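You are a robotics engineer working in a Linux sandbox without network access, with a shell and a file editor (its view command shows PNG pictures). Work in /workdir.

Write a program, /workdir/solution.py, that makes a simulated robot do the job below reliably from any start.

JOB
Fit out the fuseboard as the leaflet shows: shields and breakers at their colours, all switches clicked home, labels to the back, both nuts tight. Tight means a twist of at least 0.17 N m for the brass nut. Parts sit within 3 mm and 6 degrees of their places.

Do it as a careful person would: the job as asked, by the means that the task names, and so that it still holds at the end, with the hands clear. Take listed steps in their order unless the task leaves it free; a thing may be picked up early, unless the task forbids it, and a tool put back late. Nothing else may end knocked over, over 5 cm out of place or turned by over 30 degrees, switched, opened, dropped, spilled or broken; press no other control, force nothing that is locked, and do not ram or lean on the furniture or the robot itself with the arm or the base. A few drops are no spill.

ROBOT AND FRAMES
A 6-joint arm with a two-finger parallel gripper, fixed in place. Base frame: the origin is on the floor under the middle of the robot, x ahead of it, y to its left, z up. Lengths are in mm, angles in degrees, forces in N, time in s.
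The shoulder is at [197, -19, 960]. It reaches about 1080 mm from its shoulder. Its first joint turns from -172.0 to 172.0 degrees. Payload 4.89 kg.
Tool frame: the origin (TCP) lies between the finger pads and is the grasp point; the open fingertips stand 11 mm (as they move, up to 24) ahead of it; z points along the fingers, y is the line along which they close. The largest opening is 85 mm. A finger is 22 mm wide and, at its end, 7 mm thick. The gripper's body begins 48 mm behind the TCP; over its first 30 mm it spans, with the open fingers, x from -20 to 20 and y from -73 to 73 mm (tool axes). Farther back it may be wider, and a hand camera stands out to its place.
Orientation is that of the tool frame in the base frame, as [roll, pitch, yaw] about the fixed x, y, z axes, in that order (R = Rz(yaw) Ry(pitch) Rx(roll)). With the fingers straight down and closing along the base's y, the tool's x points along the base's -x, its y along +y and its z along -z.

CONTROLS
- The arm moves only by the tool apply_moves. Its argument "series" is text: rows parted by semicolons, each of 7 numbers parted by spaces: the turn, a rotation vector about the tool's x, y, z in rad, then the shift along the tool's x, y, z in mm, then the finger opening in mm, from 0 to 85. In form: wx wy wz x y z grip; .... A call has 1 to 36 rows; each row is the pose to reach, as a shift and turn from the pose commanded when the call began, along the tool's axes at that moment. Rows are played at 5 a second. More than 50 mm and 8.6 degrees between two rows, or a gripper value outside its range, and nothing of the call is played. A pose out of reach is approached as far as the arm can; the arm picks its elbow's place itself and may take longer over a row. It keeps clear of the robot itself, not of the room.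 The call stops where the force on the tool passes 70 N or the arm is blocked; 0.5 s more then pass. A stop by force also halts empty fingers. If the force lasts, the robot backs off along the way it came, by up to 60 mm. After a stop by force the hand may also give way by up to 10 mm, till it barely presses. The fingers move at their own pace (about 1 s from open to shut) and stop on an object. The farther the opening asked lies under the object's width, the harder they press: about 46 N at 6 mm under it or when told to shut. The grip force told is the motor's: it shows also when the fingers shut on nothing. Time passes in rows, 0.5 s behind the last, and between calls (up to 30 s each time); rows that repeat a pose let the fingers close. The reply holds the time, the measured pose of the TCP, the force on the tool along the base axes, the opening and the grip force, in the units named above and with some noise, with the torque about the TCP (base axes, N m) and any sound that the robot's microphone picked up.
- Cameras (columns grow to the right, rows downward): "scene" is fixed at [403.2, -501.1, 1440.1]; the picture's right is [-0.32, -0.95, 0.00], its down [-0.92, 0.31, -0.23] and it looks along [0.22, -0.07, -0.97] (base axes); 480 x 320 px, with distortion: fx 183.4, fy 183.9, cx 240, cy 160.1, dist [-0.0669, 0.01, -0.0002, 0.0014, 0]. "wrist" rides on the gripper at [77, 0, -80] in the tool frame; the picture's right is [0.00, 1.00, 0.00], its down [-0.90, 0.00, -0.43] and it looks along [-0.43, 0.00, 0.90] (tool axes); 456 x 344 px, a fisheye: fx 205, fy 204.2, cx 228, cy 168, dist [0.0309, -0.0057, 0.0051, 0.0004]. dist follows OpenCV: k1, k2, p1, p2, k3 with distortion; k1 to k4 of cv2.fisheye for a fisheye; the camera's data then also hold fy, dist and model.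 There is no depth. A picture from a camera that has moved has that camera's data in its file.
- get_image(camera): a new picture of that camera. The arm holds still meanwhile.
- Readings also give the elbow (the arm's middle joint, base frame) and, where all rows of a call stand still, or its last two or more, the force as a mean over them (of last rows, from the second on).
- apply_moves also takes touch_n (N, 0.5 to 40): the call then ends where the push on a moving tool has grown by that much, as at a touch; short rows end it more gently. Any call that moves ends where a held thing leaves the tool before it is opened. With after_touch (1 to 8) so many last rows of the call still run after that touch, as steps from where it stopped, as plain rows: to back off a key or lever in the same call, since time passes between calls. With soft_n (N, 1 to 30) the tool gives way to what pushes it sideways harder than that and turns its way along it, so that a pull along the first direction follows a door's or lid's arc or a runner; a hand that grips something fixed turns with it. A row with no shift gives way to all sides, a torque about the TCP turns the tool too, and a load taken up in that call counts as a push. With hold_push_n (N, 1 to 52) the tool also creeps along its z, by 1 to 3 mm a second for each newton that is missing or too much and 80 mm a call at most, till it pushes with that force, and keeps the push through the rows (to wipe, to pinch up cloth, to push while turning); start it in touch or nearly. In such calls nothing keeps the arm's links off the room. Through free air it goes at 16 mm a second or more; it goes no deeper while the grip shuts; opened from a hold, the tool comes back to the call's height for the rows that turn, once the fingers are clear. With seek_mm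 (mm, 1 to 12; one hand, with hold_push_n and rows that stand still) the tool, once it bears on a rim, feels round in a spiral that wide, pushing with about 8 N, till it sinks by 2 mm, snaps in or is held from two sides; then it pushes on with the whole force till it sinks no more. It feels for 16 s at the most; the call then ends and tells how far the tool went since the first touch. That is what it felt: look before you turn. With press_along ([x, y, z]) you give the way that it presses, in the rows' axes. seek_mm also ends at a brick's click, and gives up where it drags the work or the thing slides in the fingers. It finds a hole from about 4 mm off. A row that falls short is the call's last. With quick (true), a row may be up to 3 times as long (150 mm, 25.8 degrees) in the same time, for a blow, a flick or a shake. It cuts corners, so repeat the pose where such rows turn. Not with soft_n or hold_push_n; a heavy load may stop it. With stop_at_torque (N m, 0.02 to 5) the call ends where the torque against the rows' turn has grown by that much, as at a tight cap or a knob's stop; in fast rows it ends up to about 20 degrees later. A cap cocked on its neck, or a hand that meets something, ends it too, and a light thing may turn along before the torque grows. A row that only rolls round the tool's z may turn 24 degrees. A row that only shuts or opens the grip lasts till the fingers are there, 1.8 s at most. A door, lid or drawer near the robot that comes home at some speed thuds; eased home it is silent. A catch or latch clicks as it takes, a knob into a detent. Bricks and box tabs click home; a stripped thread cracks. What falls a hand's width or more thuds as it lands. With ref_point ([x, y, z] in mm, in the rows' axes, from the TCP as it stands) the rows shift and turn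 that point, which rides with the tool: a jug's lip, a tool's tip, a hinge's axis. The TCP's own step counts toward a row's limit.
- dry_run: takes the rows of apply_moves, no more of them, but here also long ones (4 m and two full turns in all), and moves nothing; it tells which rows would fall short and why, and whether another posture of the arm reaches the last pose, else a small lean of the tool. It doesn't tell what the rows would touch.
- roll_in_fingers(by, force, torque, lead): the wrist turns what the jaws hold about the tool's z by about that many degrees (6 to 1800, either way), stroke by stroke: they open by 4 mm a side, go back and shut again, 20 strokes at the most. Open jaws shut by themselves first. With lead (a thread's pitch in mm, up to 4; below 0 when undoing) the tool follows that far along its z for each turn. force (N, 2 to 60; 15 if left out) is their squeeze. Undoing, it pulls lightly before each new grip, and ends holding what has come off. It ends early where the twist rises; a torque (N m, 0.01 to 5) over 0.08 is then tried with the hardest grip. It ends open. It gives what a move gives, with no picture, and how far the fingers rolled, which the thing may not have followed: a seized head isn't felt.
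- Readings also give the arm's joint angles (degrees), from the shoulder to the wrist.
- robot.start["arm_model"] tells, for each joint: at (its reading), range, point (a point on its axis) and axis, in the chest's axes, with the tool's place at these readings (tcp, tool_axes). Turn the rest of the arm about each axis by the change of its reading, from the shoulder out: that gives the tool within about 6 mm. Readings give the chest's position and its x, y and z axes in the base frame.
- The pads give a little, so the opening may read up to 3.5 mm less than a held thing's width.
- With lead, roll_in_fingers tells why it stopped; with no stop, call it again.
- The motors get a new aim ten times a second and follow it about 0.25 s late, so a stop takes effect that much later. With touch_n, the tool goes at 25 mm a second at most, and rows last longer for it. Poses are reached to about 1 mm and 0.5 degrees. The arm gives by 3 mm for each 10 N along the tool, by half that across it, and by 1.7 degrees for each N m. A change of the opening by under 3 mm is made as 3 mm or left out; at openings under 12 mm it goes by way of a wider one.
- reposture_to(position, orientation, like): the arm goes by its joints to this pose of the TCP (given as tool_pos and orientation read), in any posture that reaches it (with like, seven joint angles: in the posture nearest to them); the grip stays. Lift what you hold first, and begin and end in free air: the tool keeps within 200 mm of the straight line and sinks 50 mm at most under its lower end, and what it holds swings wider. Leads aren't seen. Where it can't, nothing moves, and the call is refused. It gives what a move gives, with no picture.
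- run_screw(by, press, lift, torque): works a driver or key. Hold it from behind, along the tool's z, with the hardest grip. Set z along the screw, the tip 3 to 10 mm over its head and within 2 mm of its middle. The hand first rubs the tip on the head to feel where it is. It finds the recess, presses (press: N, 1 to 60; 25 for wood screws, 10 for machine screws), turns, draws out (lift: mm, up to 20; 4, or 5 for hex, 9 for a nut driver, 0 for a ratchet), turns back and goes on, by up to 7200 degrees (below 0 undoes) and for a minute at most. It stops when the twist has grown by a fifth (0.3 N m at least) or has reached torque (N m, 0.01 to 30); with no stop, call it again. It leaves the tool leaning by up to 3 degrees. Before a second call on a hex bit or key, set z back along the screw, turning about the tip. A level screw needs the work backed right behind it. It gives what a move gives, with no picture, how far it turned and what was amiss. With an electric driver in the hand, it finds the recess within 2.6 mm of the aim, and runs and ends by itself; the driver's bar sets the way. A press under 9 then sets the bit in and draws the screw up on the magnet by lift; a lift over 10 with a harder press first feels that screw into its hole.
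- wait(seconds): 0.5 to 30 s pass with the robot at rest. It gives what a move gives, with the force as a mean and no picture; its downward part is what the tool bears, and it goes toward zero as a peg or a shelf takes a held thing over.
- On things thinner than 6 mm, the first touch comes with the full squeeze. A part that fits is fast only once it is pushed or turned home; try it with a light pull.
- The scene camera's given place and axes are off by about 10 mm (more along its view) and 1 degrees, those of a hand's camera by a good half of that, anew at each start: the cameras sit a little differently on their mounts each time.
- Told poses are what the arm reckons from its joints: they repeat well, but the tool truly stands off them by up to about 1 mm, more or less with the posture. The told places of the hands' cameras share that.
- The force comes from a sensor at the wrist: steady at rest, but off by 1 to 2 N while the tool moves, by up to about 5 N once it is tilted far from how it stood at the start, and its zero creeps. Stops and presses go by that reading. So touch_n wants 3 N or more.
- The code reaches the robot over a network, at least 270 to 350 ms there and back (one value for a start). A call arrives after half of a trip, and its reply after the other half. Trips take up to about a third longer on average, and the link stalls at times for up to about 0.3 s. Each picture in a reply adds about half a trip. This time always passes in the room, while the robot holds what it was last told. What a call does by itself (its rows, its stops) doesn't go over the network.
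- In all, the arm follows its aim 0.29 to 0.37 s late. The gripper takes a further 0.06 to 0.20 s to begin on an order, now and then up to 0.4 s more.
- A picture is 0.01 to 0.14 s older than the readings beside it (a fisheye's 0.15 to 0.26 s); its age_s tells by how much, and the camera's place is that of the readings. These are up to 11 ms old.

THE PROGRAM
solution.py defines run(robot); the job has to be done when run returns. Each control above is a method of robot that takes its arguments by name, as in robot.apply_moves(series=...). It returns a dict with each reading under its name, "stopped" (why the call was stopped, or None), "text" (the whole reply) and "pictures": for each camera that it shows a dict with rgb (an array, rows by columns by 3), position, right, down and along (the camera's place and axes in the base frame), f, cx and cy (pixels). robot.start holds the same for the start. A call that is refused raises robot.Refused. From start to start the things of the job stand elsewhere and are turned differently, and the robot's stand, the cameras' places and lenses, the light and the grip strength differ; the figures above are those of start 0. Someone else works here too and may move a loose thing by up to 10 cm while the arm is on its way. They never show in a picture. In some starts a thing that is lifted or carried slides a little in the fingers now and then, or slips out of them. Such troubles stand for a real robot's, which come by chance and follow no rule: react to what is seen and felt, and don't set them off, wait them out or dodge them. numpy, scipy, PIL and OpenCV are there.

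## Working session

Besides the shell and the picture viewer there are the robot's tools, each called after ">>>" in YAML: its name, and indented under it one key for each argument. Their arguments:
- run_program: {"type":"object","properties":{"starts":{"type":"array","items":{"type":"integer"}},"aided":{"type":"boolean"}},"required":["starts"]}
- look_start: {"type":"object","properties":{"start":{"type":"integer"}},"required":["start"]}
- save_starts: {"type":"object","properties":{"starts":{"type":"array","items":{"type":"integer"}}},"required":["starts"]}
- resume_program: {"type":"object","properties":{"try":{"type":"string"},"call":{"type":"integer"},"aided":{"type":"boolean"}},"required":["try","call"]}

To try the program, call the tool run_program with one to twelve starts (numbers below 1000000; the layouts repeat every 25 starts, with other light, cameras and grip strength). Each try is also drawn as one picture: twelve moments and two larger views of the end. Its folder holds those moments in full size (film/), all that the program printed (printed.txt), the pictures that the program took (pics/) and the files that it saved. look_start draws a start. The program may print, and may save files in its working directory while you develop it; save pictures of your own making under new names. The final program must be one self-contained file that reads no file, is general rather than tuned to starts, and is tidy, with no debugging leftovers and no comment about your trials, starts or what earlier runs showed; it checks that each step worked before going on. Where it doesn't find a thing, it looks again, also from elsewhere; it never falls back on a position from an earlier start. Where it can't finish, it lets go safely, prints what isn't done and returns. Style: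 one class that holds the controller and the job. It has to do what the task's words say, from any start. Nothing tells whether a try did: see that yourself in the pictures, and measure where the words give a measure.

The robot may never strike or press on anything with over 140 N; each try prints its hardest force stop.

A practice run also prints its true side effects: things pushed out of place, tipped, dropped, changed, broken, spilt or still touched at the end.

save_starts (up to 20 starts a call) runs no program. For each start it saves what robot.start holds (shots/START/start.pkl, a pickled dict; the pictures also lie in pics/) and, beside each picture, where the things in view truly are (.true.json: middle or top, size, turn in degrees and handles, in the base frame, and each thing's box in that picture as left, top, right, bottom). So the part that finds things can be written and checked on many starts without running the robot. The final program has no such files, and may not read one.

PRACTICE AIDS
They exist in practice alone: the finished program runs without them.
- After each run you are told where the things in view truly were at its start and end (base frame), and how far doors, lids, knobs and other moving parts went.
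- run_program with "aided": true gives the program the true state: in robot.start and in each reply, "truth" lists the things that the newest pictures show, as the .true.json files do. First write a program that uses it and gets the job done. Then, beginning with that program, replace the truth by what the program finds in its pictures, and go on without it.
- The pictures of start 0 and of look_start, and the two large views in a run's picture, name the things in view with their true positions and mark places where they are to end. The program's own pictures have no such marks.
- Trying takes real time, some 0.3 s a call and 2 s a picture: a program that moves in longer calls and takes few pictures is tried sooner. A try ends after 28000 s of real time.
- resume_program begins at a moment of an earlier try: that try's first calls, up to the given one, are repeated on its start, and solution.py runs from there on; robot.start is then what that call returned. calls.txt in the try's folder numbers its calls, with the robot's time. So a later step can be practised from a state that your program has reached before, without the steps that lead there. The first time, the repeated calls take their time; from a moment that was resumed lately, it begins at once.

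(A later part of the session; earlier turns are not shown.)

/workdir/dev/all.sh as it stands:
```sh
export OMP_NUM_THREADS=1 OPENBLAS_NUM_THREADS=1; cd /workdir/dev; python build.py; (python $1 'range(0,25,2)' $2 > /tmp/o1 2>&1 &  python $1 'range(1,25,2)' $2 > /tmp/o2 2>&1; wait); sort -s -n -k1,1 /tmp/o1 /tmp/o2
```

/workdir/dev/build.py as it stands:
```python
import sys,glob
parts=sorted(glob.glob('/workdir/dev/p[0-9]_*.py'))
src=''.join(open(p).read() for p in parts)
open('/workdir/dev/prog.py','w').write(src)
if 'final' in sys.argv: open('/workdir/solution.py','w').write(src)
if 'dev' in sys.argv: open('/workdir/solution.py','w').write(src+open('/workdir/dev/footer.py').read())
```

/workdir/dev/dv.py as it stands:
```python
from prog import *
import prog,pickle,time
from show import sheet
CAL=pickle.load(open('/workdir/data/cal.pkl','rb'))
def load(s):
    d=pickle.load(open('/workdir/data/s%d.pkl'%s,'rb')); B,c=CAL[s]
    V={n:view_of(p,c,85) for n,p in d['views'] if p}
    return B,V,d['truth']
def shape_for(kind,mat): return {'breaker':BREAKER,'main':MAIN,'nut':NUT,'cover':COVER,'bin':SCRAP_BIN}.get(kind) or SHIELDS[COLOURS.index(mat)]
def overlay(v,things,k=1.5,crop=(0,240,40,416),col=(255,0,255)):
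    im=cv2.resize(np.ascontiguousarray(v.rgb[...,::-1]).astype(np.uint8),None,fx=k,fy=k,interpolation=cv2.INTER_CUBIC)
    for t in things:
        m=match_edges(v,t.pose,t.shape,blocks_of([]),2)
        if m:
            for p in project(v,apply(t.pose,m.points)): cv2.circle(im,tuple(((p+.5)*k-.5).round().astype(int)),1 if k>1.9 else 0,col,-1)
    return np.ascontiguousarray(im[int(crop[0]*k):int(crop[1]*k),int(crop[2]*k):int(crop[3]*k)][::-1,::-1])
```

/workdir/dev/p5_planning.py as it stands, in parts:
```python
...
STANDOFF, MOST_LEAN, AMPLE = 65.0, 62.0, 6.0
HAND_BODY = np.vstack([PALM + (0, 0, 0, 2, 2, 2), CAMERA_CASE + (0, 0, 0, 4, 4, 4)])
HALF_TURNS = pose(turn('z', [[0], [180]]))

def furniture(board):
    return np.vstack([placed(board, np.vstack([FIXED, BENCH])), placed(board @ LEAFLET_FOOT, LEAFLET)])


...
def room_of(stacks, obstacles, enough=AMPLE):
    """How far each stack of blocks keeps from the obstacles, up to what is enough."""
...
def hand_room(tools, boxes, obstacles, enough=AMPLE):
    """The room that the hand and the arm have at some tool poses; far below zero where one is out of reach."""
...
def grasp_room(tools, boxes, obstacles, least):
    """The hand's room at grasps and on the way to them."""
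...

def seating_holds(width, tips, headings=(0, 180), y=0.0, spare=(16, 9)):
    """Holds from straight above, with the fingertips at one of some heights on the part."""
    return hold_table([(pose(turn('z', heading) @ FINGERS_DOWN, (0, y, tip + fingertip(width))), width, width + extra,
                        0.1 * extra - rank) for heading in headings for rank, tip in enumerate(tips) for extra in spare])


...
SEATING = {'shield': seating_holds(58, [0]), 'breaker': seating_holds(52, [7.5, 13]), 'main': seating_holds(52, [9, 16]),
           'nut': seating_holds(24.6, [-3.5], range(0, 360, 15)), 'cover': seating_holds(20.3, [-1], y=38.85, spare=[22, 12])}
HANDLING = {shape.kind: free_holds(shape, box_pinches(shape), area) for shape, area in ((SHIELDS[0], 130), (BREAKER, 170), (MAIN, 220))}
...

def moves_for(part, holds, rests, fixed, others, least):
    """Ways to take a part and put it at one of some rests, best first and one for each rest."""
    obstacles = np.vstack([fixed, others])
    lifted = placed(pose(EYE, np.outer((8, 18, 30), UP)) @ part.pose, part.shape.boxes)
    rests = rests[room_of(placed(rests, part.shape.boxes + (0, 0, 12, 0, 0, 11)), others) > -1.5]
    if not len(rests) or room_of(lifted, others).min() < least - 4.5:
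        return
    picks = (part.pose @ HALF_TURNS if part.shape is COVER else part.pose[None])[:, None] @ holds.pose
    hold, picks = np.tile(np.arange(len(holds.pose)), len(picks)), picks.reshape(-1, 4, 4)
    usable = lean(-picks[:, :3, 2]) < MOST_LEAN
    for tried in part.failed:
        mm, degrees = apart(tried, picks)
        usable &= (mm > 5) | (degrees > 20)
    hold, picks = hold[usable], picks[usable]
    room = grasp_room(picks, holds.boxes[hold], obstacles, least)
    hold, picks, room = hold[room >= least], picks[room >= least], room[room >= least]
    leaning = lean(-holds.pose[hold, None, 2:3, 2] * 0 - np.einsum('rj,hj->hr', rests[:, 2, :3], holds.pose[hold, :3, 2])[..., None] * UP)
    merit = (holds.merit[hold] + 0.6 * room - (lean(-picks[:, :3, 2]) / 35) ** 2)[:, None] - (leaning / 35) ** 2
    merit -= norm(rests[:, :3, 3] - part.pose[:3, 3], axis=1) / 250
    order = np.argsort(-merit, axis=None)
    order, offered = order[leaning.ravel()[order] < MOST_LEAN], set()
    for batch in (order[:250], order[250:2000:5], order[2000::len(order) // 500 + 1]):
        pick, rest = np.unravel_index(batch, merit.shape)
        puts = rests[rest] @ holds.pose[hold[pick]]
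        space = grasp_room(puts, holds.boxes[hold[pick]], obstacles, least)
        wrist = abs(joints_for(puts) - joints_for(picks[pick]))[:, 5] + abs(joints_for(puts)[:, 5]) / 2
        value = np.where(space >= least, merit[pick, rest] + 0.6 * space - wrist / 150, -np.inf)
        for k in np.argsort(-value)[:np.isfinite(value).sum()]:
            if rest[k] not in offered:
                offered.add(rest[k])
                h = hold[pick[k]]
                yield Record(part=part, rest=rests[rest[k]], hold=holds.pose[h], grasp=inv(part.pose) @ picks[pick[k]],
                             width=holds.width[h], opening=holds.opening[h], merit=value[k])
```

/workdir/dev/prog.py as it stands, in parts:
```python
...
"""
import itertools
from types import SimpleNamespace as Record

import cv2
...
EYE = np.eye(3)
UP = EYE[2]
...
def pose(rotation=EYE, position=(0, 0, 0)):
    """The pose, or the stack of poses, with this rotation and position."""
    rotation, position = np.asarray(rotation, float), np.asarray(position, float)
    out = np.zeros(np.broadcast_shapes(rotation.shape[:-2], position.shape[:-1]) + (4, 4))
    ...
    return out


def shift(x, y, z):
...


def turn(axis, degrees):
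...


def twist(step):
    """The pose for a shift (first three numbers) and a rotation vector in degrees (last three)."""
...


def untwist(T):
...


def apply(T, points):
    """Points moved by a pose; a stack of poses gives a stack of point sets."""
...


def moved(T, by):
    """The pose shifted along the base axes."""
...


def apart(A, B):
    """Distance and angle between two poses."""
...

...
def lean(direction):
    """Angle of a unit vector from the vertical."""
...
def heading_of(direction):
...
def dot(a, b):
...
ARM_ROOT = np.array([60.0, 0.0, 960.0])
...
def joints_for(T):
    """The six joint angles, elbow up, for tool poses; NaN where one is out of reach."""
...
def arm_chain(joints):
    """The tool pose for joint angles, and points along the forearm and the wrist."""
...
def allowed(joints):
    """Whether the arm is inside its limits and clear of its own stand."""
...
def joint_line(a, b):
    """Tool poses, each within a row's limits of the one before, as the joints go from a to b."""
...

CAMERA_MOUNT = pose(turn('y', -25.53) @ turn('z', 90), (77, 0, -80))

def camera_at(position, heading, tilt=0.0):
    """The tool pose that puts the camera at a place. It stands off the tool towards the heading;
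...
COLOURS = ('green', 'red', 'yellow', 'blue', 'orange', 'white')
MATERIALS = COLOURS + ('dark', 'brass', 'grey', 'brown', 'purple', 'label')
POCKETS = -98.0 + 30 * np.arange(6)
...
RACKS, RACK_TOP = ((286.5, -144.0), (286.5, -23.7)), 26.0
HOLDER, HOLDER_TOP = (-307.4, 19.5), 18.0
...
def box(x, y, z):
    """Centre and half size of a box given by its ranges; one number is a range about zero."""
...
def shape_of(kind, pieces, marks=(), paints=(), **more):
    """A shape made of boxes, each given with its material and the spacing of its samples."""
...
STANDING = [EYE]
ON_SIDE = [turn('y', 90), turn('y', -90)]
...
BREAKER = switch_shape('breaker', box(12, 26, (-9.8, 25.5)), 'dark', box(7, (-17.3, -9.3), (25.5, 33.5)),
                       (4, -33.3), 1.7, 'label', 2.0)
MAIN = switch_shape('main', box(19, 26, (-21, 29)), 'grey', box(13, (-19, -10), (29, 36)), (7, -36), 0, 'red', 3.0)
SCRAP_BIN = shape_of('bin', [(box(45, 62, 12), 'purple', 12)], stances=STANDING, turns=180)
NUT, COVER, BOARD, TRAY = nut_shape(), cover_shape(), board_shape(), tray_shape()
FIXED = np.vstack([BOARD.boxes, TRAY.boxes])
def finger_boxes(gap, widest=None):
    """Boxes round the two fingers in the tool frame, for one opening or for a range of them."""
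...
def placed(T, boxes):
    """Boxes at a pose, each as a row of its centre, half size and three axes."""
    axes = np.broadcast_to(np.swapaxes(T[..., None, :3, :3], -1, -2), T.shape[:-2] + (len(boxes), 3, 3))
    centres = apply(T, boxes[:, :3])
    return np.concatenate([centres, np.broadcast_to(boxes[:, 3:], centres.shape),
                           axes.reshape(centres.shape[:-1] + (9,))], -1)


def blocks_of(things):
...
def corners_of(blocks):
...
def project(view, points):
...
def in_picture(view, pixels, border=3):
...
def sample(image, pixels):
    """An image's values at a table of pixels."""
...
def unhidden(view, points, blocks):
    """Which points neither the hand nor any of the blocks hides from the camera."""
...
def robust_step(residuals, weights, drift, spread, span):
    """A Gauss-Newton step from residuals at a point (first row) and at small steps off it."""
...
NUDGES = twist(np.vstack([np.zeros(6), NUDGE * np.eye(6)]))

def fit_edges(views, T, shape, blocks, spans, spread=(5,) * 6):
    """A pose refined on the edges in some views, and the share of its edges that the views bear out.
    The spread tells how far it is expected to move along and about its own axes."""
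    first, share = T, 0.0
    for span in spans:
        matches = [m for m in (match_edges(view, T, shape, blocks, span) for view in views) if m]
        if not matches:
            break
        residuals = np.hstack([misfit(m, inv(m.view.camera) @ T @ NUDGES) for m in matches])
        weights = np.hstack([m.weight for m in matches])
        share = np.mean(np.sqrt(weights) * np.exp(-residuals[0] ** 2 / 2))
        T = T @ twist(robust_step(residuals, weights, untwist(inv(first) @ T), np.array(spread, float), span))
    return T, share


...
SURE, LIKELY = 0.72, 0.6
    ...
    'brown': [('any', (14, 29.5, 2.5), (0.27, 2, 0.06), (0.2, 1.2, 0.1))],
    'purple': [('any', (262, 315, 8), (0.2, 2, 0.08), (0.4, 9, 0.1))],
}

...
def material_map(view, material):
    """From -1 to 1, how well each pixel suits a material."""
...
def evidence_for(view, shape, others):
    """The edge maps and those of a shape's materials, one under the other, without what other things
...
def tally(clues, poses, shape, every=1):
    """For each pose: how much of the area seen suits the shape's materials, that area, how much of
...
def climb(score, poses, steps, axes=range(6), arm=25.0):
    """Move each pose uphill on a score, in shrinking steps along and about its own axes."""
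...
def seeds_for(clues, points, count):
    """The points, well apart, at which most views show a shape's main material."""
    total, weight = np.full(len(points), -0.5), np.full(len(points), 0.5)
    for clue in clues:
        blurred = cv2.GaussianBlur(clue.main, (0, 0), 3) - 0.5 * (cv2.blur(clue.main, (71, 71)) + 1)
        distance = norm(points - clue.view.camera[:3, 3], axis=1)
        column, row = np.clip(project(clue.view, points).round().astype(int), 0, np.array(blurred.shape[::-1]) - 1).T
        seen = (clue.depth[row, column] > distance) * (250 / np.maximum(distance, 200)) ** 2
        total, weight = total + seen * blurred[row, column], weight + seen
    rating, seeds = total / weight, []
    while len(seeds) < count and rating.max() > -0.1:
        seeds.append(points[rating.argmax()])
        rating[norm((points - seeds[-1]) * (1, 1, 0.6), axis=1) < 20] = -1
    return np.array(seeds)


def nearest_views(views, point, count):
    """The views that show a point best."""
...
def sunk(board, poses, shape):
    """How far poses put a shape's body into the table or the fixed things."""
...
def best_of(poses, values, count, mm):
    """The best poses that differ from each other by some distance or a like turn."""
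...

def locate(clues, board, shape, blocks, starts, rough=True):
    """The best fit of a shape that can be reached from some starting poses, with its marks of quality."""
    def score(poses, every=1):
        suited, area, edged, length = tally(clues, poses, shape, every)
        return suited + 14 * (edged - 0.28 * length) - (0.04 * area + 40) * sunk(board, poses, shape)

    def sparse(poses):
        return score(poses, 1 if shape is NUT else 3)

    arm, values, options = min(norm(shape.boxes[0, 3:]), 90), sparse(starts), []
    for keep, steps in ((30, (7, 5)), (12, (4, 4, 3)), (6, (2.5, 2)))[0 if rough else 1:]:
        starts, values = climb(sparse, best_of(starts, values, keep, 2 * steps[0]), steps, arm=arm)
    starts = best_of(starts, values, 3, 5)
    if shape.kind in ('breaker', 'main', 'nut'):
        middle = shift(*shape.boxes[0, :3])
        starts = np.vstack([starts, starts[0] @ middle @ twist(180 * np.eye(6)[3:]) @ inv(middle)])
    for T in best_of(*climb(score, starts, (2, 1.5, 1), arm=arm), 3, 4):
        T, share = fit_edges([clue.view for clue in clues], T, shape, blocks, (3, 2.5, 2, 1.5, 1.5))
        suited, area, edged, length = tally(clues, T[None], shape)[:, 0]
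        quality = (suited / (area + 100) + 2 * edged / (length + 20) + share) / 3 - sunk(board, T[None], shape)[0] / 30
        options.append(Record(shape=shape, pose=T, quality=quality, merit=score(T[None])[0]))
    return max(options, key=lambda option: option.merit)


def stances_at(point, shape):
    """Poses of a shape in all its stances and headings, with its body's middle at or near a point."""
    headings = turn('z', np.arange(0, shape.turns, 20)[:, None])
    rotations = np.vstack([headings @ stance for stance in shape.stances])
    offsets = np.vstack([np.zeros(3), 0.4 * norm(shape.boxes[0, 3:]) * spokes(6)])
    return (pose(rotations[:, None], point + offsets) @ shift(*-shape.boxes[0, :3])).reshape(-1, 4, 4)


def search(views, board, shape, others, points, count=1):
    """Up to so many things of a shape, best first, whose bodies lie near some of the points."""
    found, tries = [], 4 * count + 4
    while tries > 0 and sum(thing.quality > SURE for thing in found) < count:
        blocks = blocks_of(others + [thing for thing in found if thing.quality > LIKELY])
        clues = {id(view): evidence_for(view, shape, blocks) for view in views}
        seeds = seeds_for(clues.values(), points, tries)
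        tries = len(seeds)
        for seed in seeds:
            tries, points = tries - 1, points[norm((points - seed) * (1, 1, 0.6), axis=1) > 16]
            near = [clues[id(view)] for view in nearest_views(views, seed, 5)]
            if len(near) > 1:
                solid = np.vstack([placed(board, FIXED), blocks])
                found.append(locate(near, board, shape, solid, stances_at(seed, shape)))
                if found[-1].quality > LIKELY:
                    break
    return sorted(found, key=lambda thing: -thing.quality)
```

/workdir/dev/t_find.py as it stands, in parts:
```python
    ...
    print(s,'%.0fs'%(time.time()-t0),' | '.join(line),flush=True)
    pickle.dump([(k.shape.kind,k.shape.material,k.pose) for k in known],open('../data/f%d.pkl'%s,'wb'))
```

```bash
cd /workdir/dev; python - <<'E'
import re
def sub(f,a,b):
    s=open(f).read(); assert s.count(a)==1,(f,a,s.count(a)); open(f,'w').write(s.replace(a,b))
sub('p1_geometry.py',"(77, 0, -80))","(76.3, -1.0, -80.2))")
sub('p2_shapes.py',"""SCRAP_BIN = shape_of('bin', [(box(45, 62, 12), 'purple', 12)], stances=STANDING, turns=180)\n""","")
sub('p2_shapes.py',"'brown', 'purple', 'label')","'brown', 'label')")
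sub('p4_search.py',"""    'purple': [('any', (262, 315, 8), (0.2, 2, 0.08), (0.4, 9, 0.1))],\n""","")
sub('p2_shapes.py',"""    axes = np.broadcast_to(np.swapaxes(T[..., None, :3, :3], -1, -2), T.shape[:-2] + (len(boxes), 3, 3))
    centres = apply(T, boxes[:, :3])
    return np.concatenate([centres, np.broadcast_to(boxes[:, 3:], centres.shape),
""","""    centres = apply(T, boxes[..., :3])
    axes = np.broadcast_to(np.swapaxes(T[..., None, :3, :3], -1, -2), centres.shape + (3,))
    return np.concatenate([centres, np.broadcast_to(boxes[..., 3:], centres.shape),
""")
sub('p3_vision.py','''def fit_edges(views, T, shape, blocks, spans, spread=(5,) * 6):
    """A pose refined on the edges in some views, and the share of its edges that the views bear out.
    The spread tells how far it is expected to move along and about its own axes."""
    first, share = T, 0.0
''','''def fit_edges(views, T, shape, blocks, spans, spread=(5,) * 6, frame=np.eye(4)):
    """A pose refined on the edges in some views, and the share of its edges that the views bear out.
    The spread tells how far it is expected to move along and about the axes of a frame on the shape."""
    first, share, nudges = T @ frame, 0.0, frame @ NUDGES @ inv(frame)
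''')
sub('p3_vision.py',"inv(m.view.camera) @ T @ NUDGES)","inv(m.view.camera) @ T @ nudges)")
sub('p3_vision.py',"        T = T @ twist(robust_step(residuals, weights, untwist(inv(first) @ T), np.array(spread, float), span))\n",
"""        step = robust_step(residuals, weights, untwist(inv(first) @ T @ frame), np.array(spread, float), span)
        T = T @ frame @ twist(step) @ inv(frame)
""")
s=open('p4_search.py').read()
a=s.index('def locate('); b=s.index('def stances_at(')
s=s[:a]+'''def merit_of(clues, board, shape, poses, every=1):
    """How well the pictures bear out each of some poses of a shape."""
    suited, area, edged, length = tally(clues, poses, shape, every)
    return suited + 14 * (edged - 0.28 * length) - (0.04 * area + 40) * sunk(board, poses, shape)


def judge(clues, board, shape, blocks, T, **freedom):
    """A thing at a pose that is refined on its edges, with its marks of quality."""
    T, share = fit_edges([clue.view for clue in clues], T, shape, blocks, (3, 2.5, 2, 1.5, 1.5), **freedom)
    suited, area, edged, length = tally(clues, T[None], shape)[:, 0]
    quality = (suited / (area + 100) + 2 * edged / (length + 20) + share) / 3 - sunk(board, T[None], shape)[0] / 30
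    return Record(shape=shape, pose=T, quality=quality, area=area, merit=merit_of(clues, board, shape, T[None])[0])


def locate(clues, board, shape, blocks, starts, rough=True):
    """The best fit of a shape that can be reached from some starting poses."""
    score, sparse = (partial(merit_of, clues, board, shape, every=every) for every in (1, 1 if shape is NUT else 3))
    arm = min(norm(shape.boxes[0, 3:]), 90)
    values = np.concatenate([sparse(starts[k:k + 1000]) for k in range(0, len(starts), 1000)])
    for keep, steps in ((30, (7, 5)), (12, (4, 4, 3)), (6, (2.5, 2)))[0 if rough else 1:]:
        starts, values = climb(sparse, best_of(starts, values, keep, 2 * steps[0]), steps, arm=arm)
    starts = best_of(starts, values, 3, 5)
    if shape.kind in ('breaker', 'main', 'nut'):
        middle = shift(*shape.boxes[0, :3])
        starts = np.vstack([starts, starts[0] @ middle @ twist(180 * np.eye(6)[3:]) @ inv(middle)])
    options = [judge(clues, board, shape, blocks, T) for T in best_of(*climb(score, starts, (2, 1.5, 1), arm=arm), 3, 4)]
    return max(options, key=lambda option: option.merit)


def follow(views, board, shape, others, T):
    """A thing found again at or near a pose."""
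    clues = [evidence_for(view, shape, blocks_of(others)) for view in views]
    solid = np.vstack([placed(board, FIXED), blocks_of(others)])
    near = T @ twist(np.vstack([np.zeros(6), 9 * np.eye(6), -9 * np.eye(6)]))
    options = judge(clues, board, shape, solid, T), locate(clues, board, shape, solid, near, rough=False)
    return max(options, key=lambda option: option.merit + 0.03 * abs(option.merit) * (option is options[0]))


def follow_in_hand(view, board, shape, others, T):
    """A held thing found again: it can slide and turn only in the plane of the pads."""
    clues, hold = [evidence_for(view, shape, blocks_of(others))], inv(T) @ view.tool
    slides = twist([(x, 0, z, 0, tilt, 0) for x in (-6, 0, 6) for z in (-6, 0, 6, 12) for tilt in (-16, -8, 0, 8, 16)])
    tools, values = climb(lambda tools: merit_of(clues, board, shape, tools @ inv(hold)), view.tool @ slides, (3, 2, 1), (0, 2, 4))
    options = [judge(clues, board, shape, blocks_of(others), start, spread=(3, 0.7, 3, 0.5, 3, 0.4), frame=hold)
               for start in [T] + list(best_of(tools, values, 2, 3) @ inv(hold))]
    return max(options, key=lambda option: option.merit + 0.05 * abs(option.merit) * (option is options[0]))


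def label_of(views, breaker, others):
    """How well a breaker's label and toggle suit each colour, summed over the area seen."""
    skin = BREAKER.skin[BREAKER.skin[:, 7] == MATERIALS.index('label')]
    points, normals = apply(breaker.pose, skin[:, :3]), skin[:, 3:6] @ breaker.pose[:3, :3].T
    total = np.zeros(len(COLOURS))
    for view in views:
        towards, pixels = view.camera[:3, 3] - points, project(view, points)
        distance = norm(towards, axis=1)
        shown = in_picture(view, pixels) & unhidden(view, points, blocks_of(others + [breaker]))
        weight = shown * np.maximum(dot(towards, normals) / distance - 0.2, 0) * (200 / distance) ** 2
        total += [weight @ (sample(material_map(view, colour), pixels[None])[0] + 1) for colour in COLOURS]
    return total


'''+s[b:]
a=s.index('def search(')
s=s[:a]+'''def search(views, board, shape, others, points, likely, count):
    """Up to so many things of a shape, best first: at one of some likely poses or with their bodies
    near some of the points."""
    found, tries, likely = [], 4 * count + 6, list(likely)
    while tries > 0 and sum(thing.quality > SURE for thing in found) < count:
        blocks = blocks_of(others + [thing for thing in found if thing.quality > LIKELY])
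        clues = {id(view): evidence_for(view, shape, blocks) for view in views}
        solid = np.vstack([placed(board, FIXED), blocks])
        seeds = [] if likely else seeds_for(clues.values(), points, tries)
        tries = tries if likely else len(seeds)
        while likely or seeds:
            if likely:
                starts = likely.pop(0)
                seed = starts[:, :3, 3].mean(0)
            else:
                seed, tries = seeds.pop(0), tries - 1
                starts, points = stances_at(seed, shape), points[norm((points - seed) * (1, 1, 0.6), axis=1) > 16]
            near = [clues[id(view)] for view in nearest_views(views, seed, 5)]
            if len(near) > 1:
                found.append(locate(near, board, shape, solid, starts))
                if found[-1].quality > LIKELY:
                    break
    return sorted((thing for thing in found if thing.quality > LIKELY), key=lambda thing: -thing.quality)[:count]
'''
s=s.replace("    return np.array(seeds)\n","    return seeds\n").replace("while len(seeds) < count and rating.max() > -0.1","while len(seeds) < count and rating.max(initial=-1) > -0.1")
open('p4_search.py','w').write(s)
sub('p1_geometry.py',"import itertools\n","import itertools\nfrom functools import partial\n")

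sub('p5_planning.py','''def seating_holds(width, tips, headings=(0, 180), y=0.0, spare=(16, 9)):''','''def seating_holds(width, tips, headings=(0, 180), sides=(0,), spare=(16, 9)):''')
sub('p5_planning.py',"0.1 * extra - rank) for heading in headings for rank, tip in enumerate(tips) for extra in spare])","0.1 * extra - rank) for heading, y, (rank, tip), extra\n                       in itertools.product(headings, sides, enumerate(tips), spare)])")
sub('p5_planning.py',"y=38.85, spare=[22, 12]","sides=(38.85, -38.85), spare=(22, 12)")
s=open('p5_planning.py').read()
s=s[:s.index('def moves_for(')]+'''def moves_for(part, holds, rests, fixed, others, least):
    """Ways to take a part and put it at one of some rests, best first and one for each rest."""
    obstacles = np.vstack([fixed, others])
    lifted = placed(pose(EYE, np.outer((8, 18, 30), UP)) @ part.pose, part.shape.boxes)
    lowered = placed(pose(EYE, np.outer((4, 20, 40), UP))[:, None] @ rests, part.shape.boxes)
    rests = rests[room_of(np.hstack(lowered), others) > -1.5]
    if not len(rests) or room_of(lifted, others).min() < least - 4.5:
        return
    picks = part.pose @ holds.pose
    usable = lean(-picks[:, :3, 2]) < MOST_LEAN
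    for tried in part.failed:
        mm, degrees = apart(tried, picks)
        usable &= (mm > 5) | (degrees > 20)
    room = np.full(len(picks), -99.0)
    room[usable] = grasp_room(picks[usable], holds.boxes[usable], obstacles, least)
    free = np.flatnonzero(room >= least)
    leaning = lean(-np.einsum('rij,hj->hri', rests[:, :3, :3], holds.pose[free, :3, 2]))
    merit = (holds.merit + 0.6 * room - (lean(-picks[:, :3, 2]) / 35) ** 2)[free, None] - (leaning / 35) ** 2
    merit -= norm(rests[:, :3, 3] - part.pose[:3, 3], axis=1) / 250
    order = np.argsort(-merit, axis=None)
    order, offered = order[leaning.ravel()[order] < MOST_LEAN], set()
    for batch in (order[:300], order[300:2000:5], order[2000::len(order) // 500 + 1]):
        row, rest = np.unravel_index(batch, merit.shape)
        hold = free[row]
        puts = rests[rest] @ holds.pose[hold]
        space, wrist = grasp_room(puts, holds.boxes[hold], obstacles, least), joints_for(puts)[:, 5]
        swing = abs(wrist - joints_for(picks[hold])[:, 5]) + abs(wrist) / 2
        value = np.where(space >= least, merit[row, rest] + 0.6 * space - swing / 150, -np.inf)
        for k in np.argsort(-value)[:np.isfinite(value).sum()]:
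            if rest[k] not in offered:
                offered.add(rest[k])
                yield Record(part=part, rest=rests[rest[k]], hold=holds.pose[hold[k]], width=holds.width[hold[k]],
                             opening=holds.opening[hold[k]], boxes=holds.boxes[hold[k]])


def slots_for(shape):
    """Where a switch stands in a rack or its holder, in the board frame."""
    spots = {'breaker': [(x + dx, y, RACK_TOP) for x, y in RACKS for dx in (-60, 0, 60)], 'main': [(*HOLDER, HOLDER_TOP)]}
    return pose(EYE, np.reshape(spots.get(shape.kind, []), (-1, 3)) + (shape.boxes[0, 5] - shape.boxes[0, 2]) * UP)


def mat_rests(board, part, stances, obstacles):
    """Poses of a part in some stances on a few free spots of the mat."""
    spots = apply(board, [(x, y, 0) for x in range(-330, 331, 12) for y in range(-195, 62, 12)])
    probes = placed(pose(EYE, spots + 20 * UP), box(0, 0, 12)[None])
    room = room_of(probes, obstacles[obstacles[:, 2] + obstacles[:, 5] > board[2, 3] + 2], 70.0)
    rating = np.where(room > part.shape.boxes[0, 3:].max() + 10, room - norm(spots - part.pose[:3, 3], axis=1) / 30, -np.inf)
    rotations = np.vstack([board[:3, :3] @ turn('z', np.arange(0, 360, 30)[:, None]) @ stance for stance in stances])
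    stood = pose(rotations, -corners_of(placed(pose(rotations), part.shape.boxes))[..., 2].min((1, 2))[:, None] * UP)
    rests = (best_of(pose(EYE, spots), rating, 4, 50).reshape(-1, 1, 4, 4) @ stood).reshape(-1, 4, 4)
    return rests[room_of(placed(pose(EYE, 14 * UP) @ rests, part.shape.boxes), obstacles, 12.0) > 8]


def plan(part, homes, board, others, least, steps):
    """The first of so many moves that bring a part to one of its homes; or None."""
    fixed, shape = furniture(board), part.shape
    if steps == 1:
        return next(moves_for(part, SEATING[shape.kind], homes, fixed, others, least), None)
    if steps == 2 and len(slots_for(shape)):
        rests = (board @ slots_for(shape)[:, None] @ HALF_TURNS).reshape(-1, 4, 4)
    elif shape is COVER:
        return None
    else:
        rests = mat_rests(board, part, STANDING if steps == 2 else ON_SIDE, np.vstack([fixed, others]))
    for move in itertools.islice(moves_for(part, HANDLING[shape.kind], rests, fixed, others, least), 6):
        if homes is None or plan(Record(shape=shape, pose=move.rest, failed=[]), homes, board, others, least, steps - 1):
            move.slotted = steps == 2 and len(slots_for(shape)) > 0
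            return move
    return None


def within_reach(T):
    """The pose, drawn in towards the robot as far as the arm needs."""
    inward = (ARM_ROOT - T[:3, 3]) * (1, 1, 0)
    options = pose(EYE, np.linspace(0, 0.25, 26)[:, None] * inward) @ T
    return options[allowed(joints_for(options)).argmax()]


def route(start, goal, boxes, obstacles):
    """Tool poses that rise as far as needed, swing over on a straight track and sink to the goal; or None."""
    best = (-1.0, None)
    for rise in (0, 25, 50, 80, 120, 170, 230):
        top = max(start[2, 3], goal[2, 3]) + rise
        first, last = (within_reach(moved(T, (top - T[2, 3]) * UP)) for T in (start, goal))
        ends = joints_for(np.array([first, last]))
        if np.isnan(ends).any():
            continue
        arc = joint_line(*ends)
        count = max(len(arc), int(norm(last[:3, 3] - first[:3, 3]) / 36) + 1)
        shares = np.arange(1, 2 * count + 1)[:, None] / (2 * count)
        curved = arm_chain(ends[0] + shares * (ends[1] - ends[0]))[0]
        straight = pose(curved[:, :3, :3], first[:3, 3] + shares * (last[:3, 3] - first[:3, 3]))
        for track in (straight, curved):
            room = hand_room(track, boxes, obstacles, 14.0).min()
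            if room > best[0] and abs(np.diff(joints_for(track), axis=0)).max() < 25:
                best = (room, [first] * 2 + list(track[1::2]) + [last, goal])
            if best[0] >= 14:
                return best[1]
    return best[1]


def vantages(board, point, near, obstacles, sides):
    """Tool poses, not far in the joints from a given one, whose camera looks down on a point from some sides."""
    options = np.array([[camera_at(point + turn('z', heading) @ (0.18 * height + ahead, side, height), heading, tilt)
                         for ahead, side in sides] for height in (170, 205, 250, 300) for tilt in (0, 15)
                        for heading in heading_of(board[:3, 0]) + np.arange(0, 360, 30)])
    room = hand_room(options.reshape(-1, 4, 4), OPEN_HAND, obstacles, 15.0).reshape(options.shape[:2]).min(1)
    effort = abs(joints_for(options[:, 0]) - joints_for(near)).max(1) + 5 * lean(-options[:, 0, :3, 2]) + 2 * options[:, 0, 2, 3]
    return list(options[np.where(room > 12, effort, np.inf).argmin()]) if room.max() > 12 else []
'''
s=s.replace("HALF_TURNS = pose(","OPEN_HAND = np.vstack([finger_boxes(85), HAND_BODY])\nHALF_TURNS = pose(")
open('p5_planning.py','w').write(s)
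E
cat > t_plan.py <<'E'
from dv import *
import sys
np.set_printoptions(linewidth=200,suppress=True)
def homes_of(B,sh,i):
    if sh.kind=='shield': return B@shift(POCKETS[i],0,42)@HALF_TURNS
    if sh.kind=='breaker': return (B@shift(POCKETS[i],0,59.3))[None]
    if sh.kind=='main': return (B@shift(93,0,56))[None]
    if sh.kind=='nut': return B@shift((-148,148)[i],0,77)@pose(turn('z',np.arange(0,360,15)[:,None]))
for s in eval(sys.argv[1]):
    B,c=CAL[s]; t0=time.time()
    P=[Record(shape=shape_for(k,m),pose=T,failed=[]) for k,m,T in pickle.load(open('../data/f%d.pkl'%s,'rb'))]
    P.sort(key=lambda p:['shield','breaker','main','nut'].index(p.shape.kind)); n={}; o=[]
    for p in P:
        i=n[p.shape.kind]=n.get(p.shape.kind,-1)+1
        H=homes_of(B,p.shape,i); others=blocks_of([q for q in P if q is not p]); txt=''
        for _ in range(3):
            m=None
            for least in (1.2,0):
                for steps in (1,2,3):
                    m=plan(p,H,B,others,least,steps)
                    if m: break
                if m: break
            if not m: txt+='X'; break
            if steps>1 or least<1: txt+='%d%s(w%d+%d %d/%d)'%(steps,'!'*(least<1),m.width,m.opening-m.width,lean(-(p.pose@m.hold)[:3,2]),lean(-(m.rest@m.hold)[:3,2]))
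            p.pose=m.rest
            if steps==1: break
        p.pose=H[0]
        if txt: o.append(p.shape.kind[0]+str(i)+':'+txt)
    print(s,'%.1fs'%(time.time()-t0),*o,flush=True)
E
python build.py; time python -c "
from prog import *
print({k:len(v.pose) for k,v in HANDLING.items()})"; bash all.sh t_plan.py
```

```text
{'shield': 4104, 'breaker': 4788, 'main': 4764, 'nut': 15768, 'cover': 8}
Traceback (most recent call last):
  File "/workdir/dev/t_plan.py", line 11, in <module>
    P=[Record(shape=shape_for(k,m),pose=T,failed=[]) for k,m,T in pickle.load(open('../data/f%d.pkl'%s,'rb'))]
                    ~~~~~~~~~^^^^^
  File "/workdir/dev/dv.py", line 9, in shape_for
    def shape_for(kind,mat): return {'breaker':BREAKER,'main':MAIN,'nut':NUT,'cover':COVER,'bin':SCRAP_BIN}.get(kind) or SHIELDS[COLOURS.index(mat)]
                                                                                                 ^^^^^^^^^
NameError: name 'SCRAP_BIN' is not defined
Traceback (most recent call last):
  File "/workdir/dev/t_plan.py", line 11, in <module>
    P=[Record(shape=shape_for(k,m),pose=T,failed=[]) for k,m,T in pickle.load(open('../data/f%d.pkl'%s,'rb'))]
                    ~~~~~~~~~^^^^^
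  File "/workdir/dev/dv.py", line 9, in shape_for
    def shape_for(kind,mat): return {'breaker':BREAKER,'main':MAIN,'nut':NUT,'cover':COVER,'bin':SCRAP_BIN}.get(kind) or SHIELDS[COLOURS.index(mat)]
                                                                                                 ^^^^^^^^^
NameError: name 'SCRAP_BIN' is not defined
real	0m0.986s
user	0m1.067s
sys	0m0.101s
```

```bash
cd /workdir/dev; sed -i "s/,'bin':SCRAP_BIN//" dv.py; bash all.sh t_plan.py
```

```text
0 10.3s b0:X b1:X b2:X b3:X b4:X b5:X m0:3(w57+16 2/0)2(w52+16 45/44) n1:2(w24+16 29/60)
1 9.2s s0:2(w58+16 29/14) b0:X b1:X b2:X b3:X b4:X b5:X m0:3(w57+16 16/0)2(w52+16 45/45) n1:3(w24+16 16/14)2(w24+16 29/60)
2 9.8s b0:X b1:X b2:X b3:X b4:X b5:X m0:2(w52+16 30/59) n1:2(w24+16 11/14)
3 9.9s b0:X b1:X b2:X b3:X b4:X b5:X m0:3(w52+16 17/0)2(w52+16 45/44)
4 10.6s s4:2(w26+16 0/0) b0:X b1:X b2:X b3:X b4:X b5:X m0:2(w52+16 44/45)
5 10.3s b0:X b1:X b2:X b3:X b4:X b5:X m0:3(w52+16 1/0)2(w52+16 45/44) n0:2(w24+16 5/0)
6 8.4s b0:X b1:X b2:X b3:X b4:X m0:2(w52+16 30/60) n1:3(w24+16 11/0)2(w24+16 29/60)
7 5.6s b0:X b1:X b2:X b3:X
8 10.2s b0:X b1:X b2:X b3:X b4:X b5:X m0:2(w52+16 44/44)
9 8.0s s0:2(w58+9 9/59) b0:X b1:X b2:X b3:X b4:X b5:X m0:3(w52+16 7/0)2(w52+16 45/45)
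10 10.5s b0:X b1:X b2:X b3:X b4:X b5:X m0:3(w52+16 12/0)2(w52+16 45/45)
11 9.5s b0:X b1:X b2:X b3:X b4:X b5:X m0:2(w52+16 45/44) n1:2(w24+16 4/0)
12 10.9s s1:2(w26+16 1/0) s4:2(w26+16 0/0) b0:X b1:X b2:X b3:X b4:X b5:X m0:3(w52+16 0/0)2(w52+16 45/44) n1:2(w24+16 4/0)
13 9.8s s0:2(w26+16 0/0) s1:2(w26+16 1/0) b0:X b1:X b2:X b3:X b4:X b5:X m0:2(w52+16 45/45)
14 7.6s b0:X b1:X b2:X b3:X b4:X b5:X
15 9.9s s0:2(w26+16 2/0) b0:X b1:X b2:X b3:X b4:X b5:X m0:2(w52+16 42/30)
16 10.7s s4:2(w26+16 1/0) b0:X b1:X b2:X b3:X b4:X b5:X m0:3(w52+16 16/0)2(w52+16 45/44)
17 10.1s s4:2(w26+16 0/0) b0:X b1:X b2:X b3:X b4:X b5:X m0:3(w52+16 7/0)2(w52+16 45/45)
18 10.4s s0:2(w26+16 1/0) s4:X b0:X b1:X b2:X b3:X b4:X b5:X m0:2(w52+16 34/30)
19 10.0s b0:X b1:X b2:X b3:X b4:X b5:X m0:3(w52+16 0/0)2(w52+16 44/45)
20 9.4s s4:2(w26+16 0/0) b0:X b1:X b2:X b3:X b4:X b5:X
21 9.1s b0:X b1:X b2:X b3:X b4:X b5:X m0:3(w57+16 20/0)2(w52+16 29/59)
22 9.9s b0:X b1:X b2:X b3:X b4:X b5:X m0:3(w52+16 0/0)2(w52+16 45/45)
23 8.4s b0:X b1:X b2:X b3:X b4:X b5:X m0:3(w57+16 13/0)2(w52+16 29/60)
24 10.6s b0:X b1:X b2:X b3:X b4:X b5:X m0:3(w52+16 5/14)2(w52+16 45/44) n1:X
```

```bash
cd /workdir/dev; sed -i 's/\[:, None\] @ rests, part.shape.boxes)/[:, None] @ rests, part.shape.boxes[:2])/' p5_planning.py; sed -i "s/P.sort(key=lambda p:\['shield','breaker','main','nut'\].index(p.shape.kind))/P.sort(key=lambda p:(['shield','breaker','main','nut'].index(p.shape.kind),MATERIALS.index(p.shape.material)))/" t_plan.py; bash all.sh t_plan.py
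```

```text
0 1.6s b2:3(w52+16 1/0)2(w52+16 45/44) b4:3(w43+16 0/0)2(w52+16 44/45) m0:3(w57+16 2/0)2(w52+16 45/44) n1:2(w24+16 29/60)
1 2.0s s0:2(w58+16 29/14) b3:3(w52+16 1/0)2(w52+16 45/45) b4:X m0:3(w57+16 16/0)2(w52+16 45/45) n1:3(w24+16 16/14)2(w24+16 29/60)
2 0.6s b2:2(w52+16 30/60) m0:2(w52+16 30/59) n1:2(w24+16 11/14)
3 1.2s b3:3(w52+16 1/0)2(w52+16 29/59) b4:3(w43+16 2/0)2(w52+16 30/59) m0:3(w52+16 17/0)2(w52+16 45/44)
4 1.1s s4:2(w26+16 0/0) b2:3(w52+9 1/0)2(w52+16 45/45) b4:3(w52+16 1/0)2(w52+16 45/45) m0:2(w52+16 44/45)
5 1.7s b1:3(w43+16 0/0)2(w52+16 44/45) b3:3(w52+16 15/14)2(w52+16 44/45) m0:3(w52+16 1/0)2(w52+16 45/44) n0:2(w24+16 5/0)
6 1.0s b1:2(w52+16 46/44) b4:2(w52+16 45/44) m0:2(w52+16 30/60) n1:3(w24+16 11/0)2(w24+16 29/60)
7 0.4s b2:3(w43+16 1/0)2(w52+16 29/60)
8 0.6s b3:3(w52+9 2/0)2(w52+16 45/44) b5:2(w52+9 45/44) m0:2(w52+16 44/44)
9 0.7s s0:2(w58+9 9/59) b3:X m0:3(w52+16 7/0)2(w52+16 45/45)
10 1.2s b1:3(w52+16 0/0)2(w52+16 44/45) b4:3(w43+16 0/0)2(w52+16 44/45) m0:3(w52+16 12/0)2(w52+16 45/45)
11 1.4s b4:3(w52+16 0/0)2(w52+16 45/45) b5:3!(w52+16 1/0)2(w52+16 29/60) m0:2(w52+16 45/44) n1:2(w24+16 4/0)
12 1.6s s1:2(w26+16 1/0) s4:2(w26+16 0/0) b3:3(w43+16 0/0)2(w52+16 45/44) b4:2(w52+9 45/45) m0:3(w52+16 0/0)2(w52+16 45/44) n1:2(w24+16 4/0)
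13 1.2s s0:2(w26+16 0/0) s1:2(w26+16 1/0) b3:3(w52+16 6/0)2(w52+16 29/60) b5:3(w52+16 0/0)2(w52+16 45/45) m0:2(w52+16 45/45)
14 1.2s b3:3(w43+9 15/15)2(w52+16 44/45) b4:3(w43+16 1/0)2(w52+16 44/45) b5:3(w43+16 1/0)2(w52+16 30/59)
15 0.9s s0:2(w26+16 2/0) b4:3(w52+16 1/0)2(w52+9 45/45) m0:2(w52+16 42/30)
16 1.2s s4:2(w26+16 1/0) b3:3(w43+16 0/0)2(w52+16 30/59) b4:2(w52+16 30/59) m0:3(w52+16 16/0)2(w52+16 45/44)
17 1.4s s4:2(w26+16 0/0) b2:2(w52+16 46/44) b4:3(w43+16 1/0)2(w52+16 44/45) b5:3(w43+16 1/0)2(w52+16 30/59) m0:3(w52+16 7/0)2(w52+16 45/45)
18 1.0s s0:2(w26+16 1/0) s4:X b2:3(w43+16 0/0)2(w52+16 44/45) b4:2(w52+16 42/44) m0:2(w52+16 34/30)
19 0.6s b5:2(w52+16 45/45) m0:3(w52+16 0/0)2(w52+16 44/45)
20 0.5s s4:2(w26+16 0/0) b2:2(w24+16 1/0)
21 0.7s b5:3(w52+16 0/0)2(w52+16 29/59) m0:3(w57+16 20/0)2(w52+16 29/59)
22 0.9s b4:3(w52+16 1/0)2(w52+16 29/59) b5:2(w52+16 19/59) m0:3(w52+16 0/0)2(w52+16 45/45)
23 1.0s b2:X b4:3(w52+16 2/0)2(w52+16 29/59) m0:3(w57+16 13/0)2(w52+16 29/60)
24 2.0s b0:3(w43+9 0/0)2(w52+16 30/59) b4:2(w52+16 30/59) m0:3(w52+16 5/14)2(w52+16 45/44) n1:X
```

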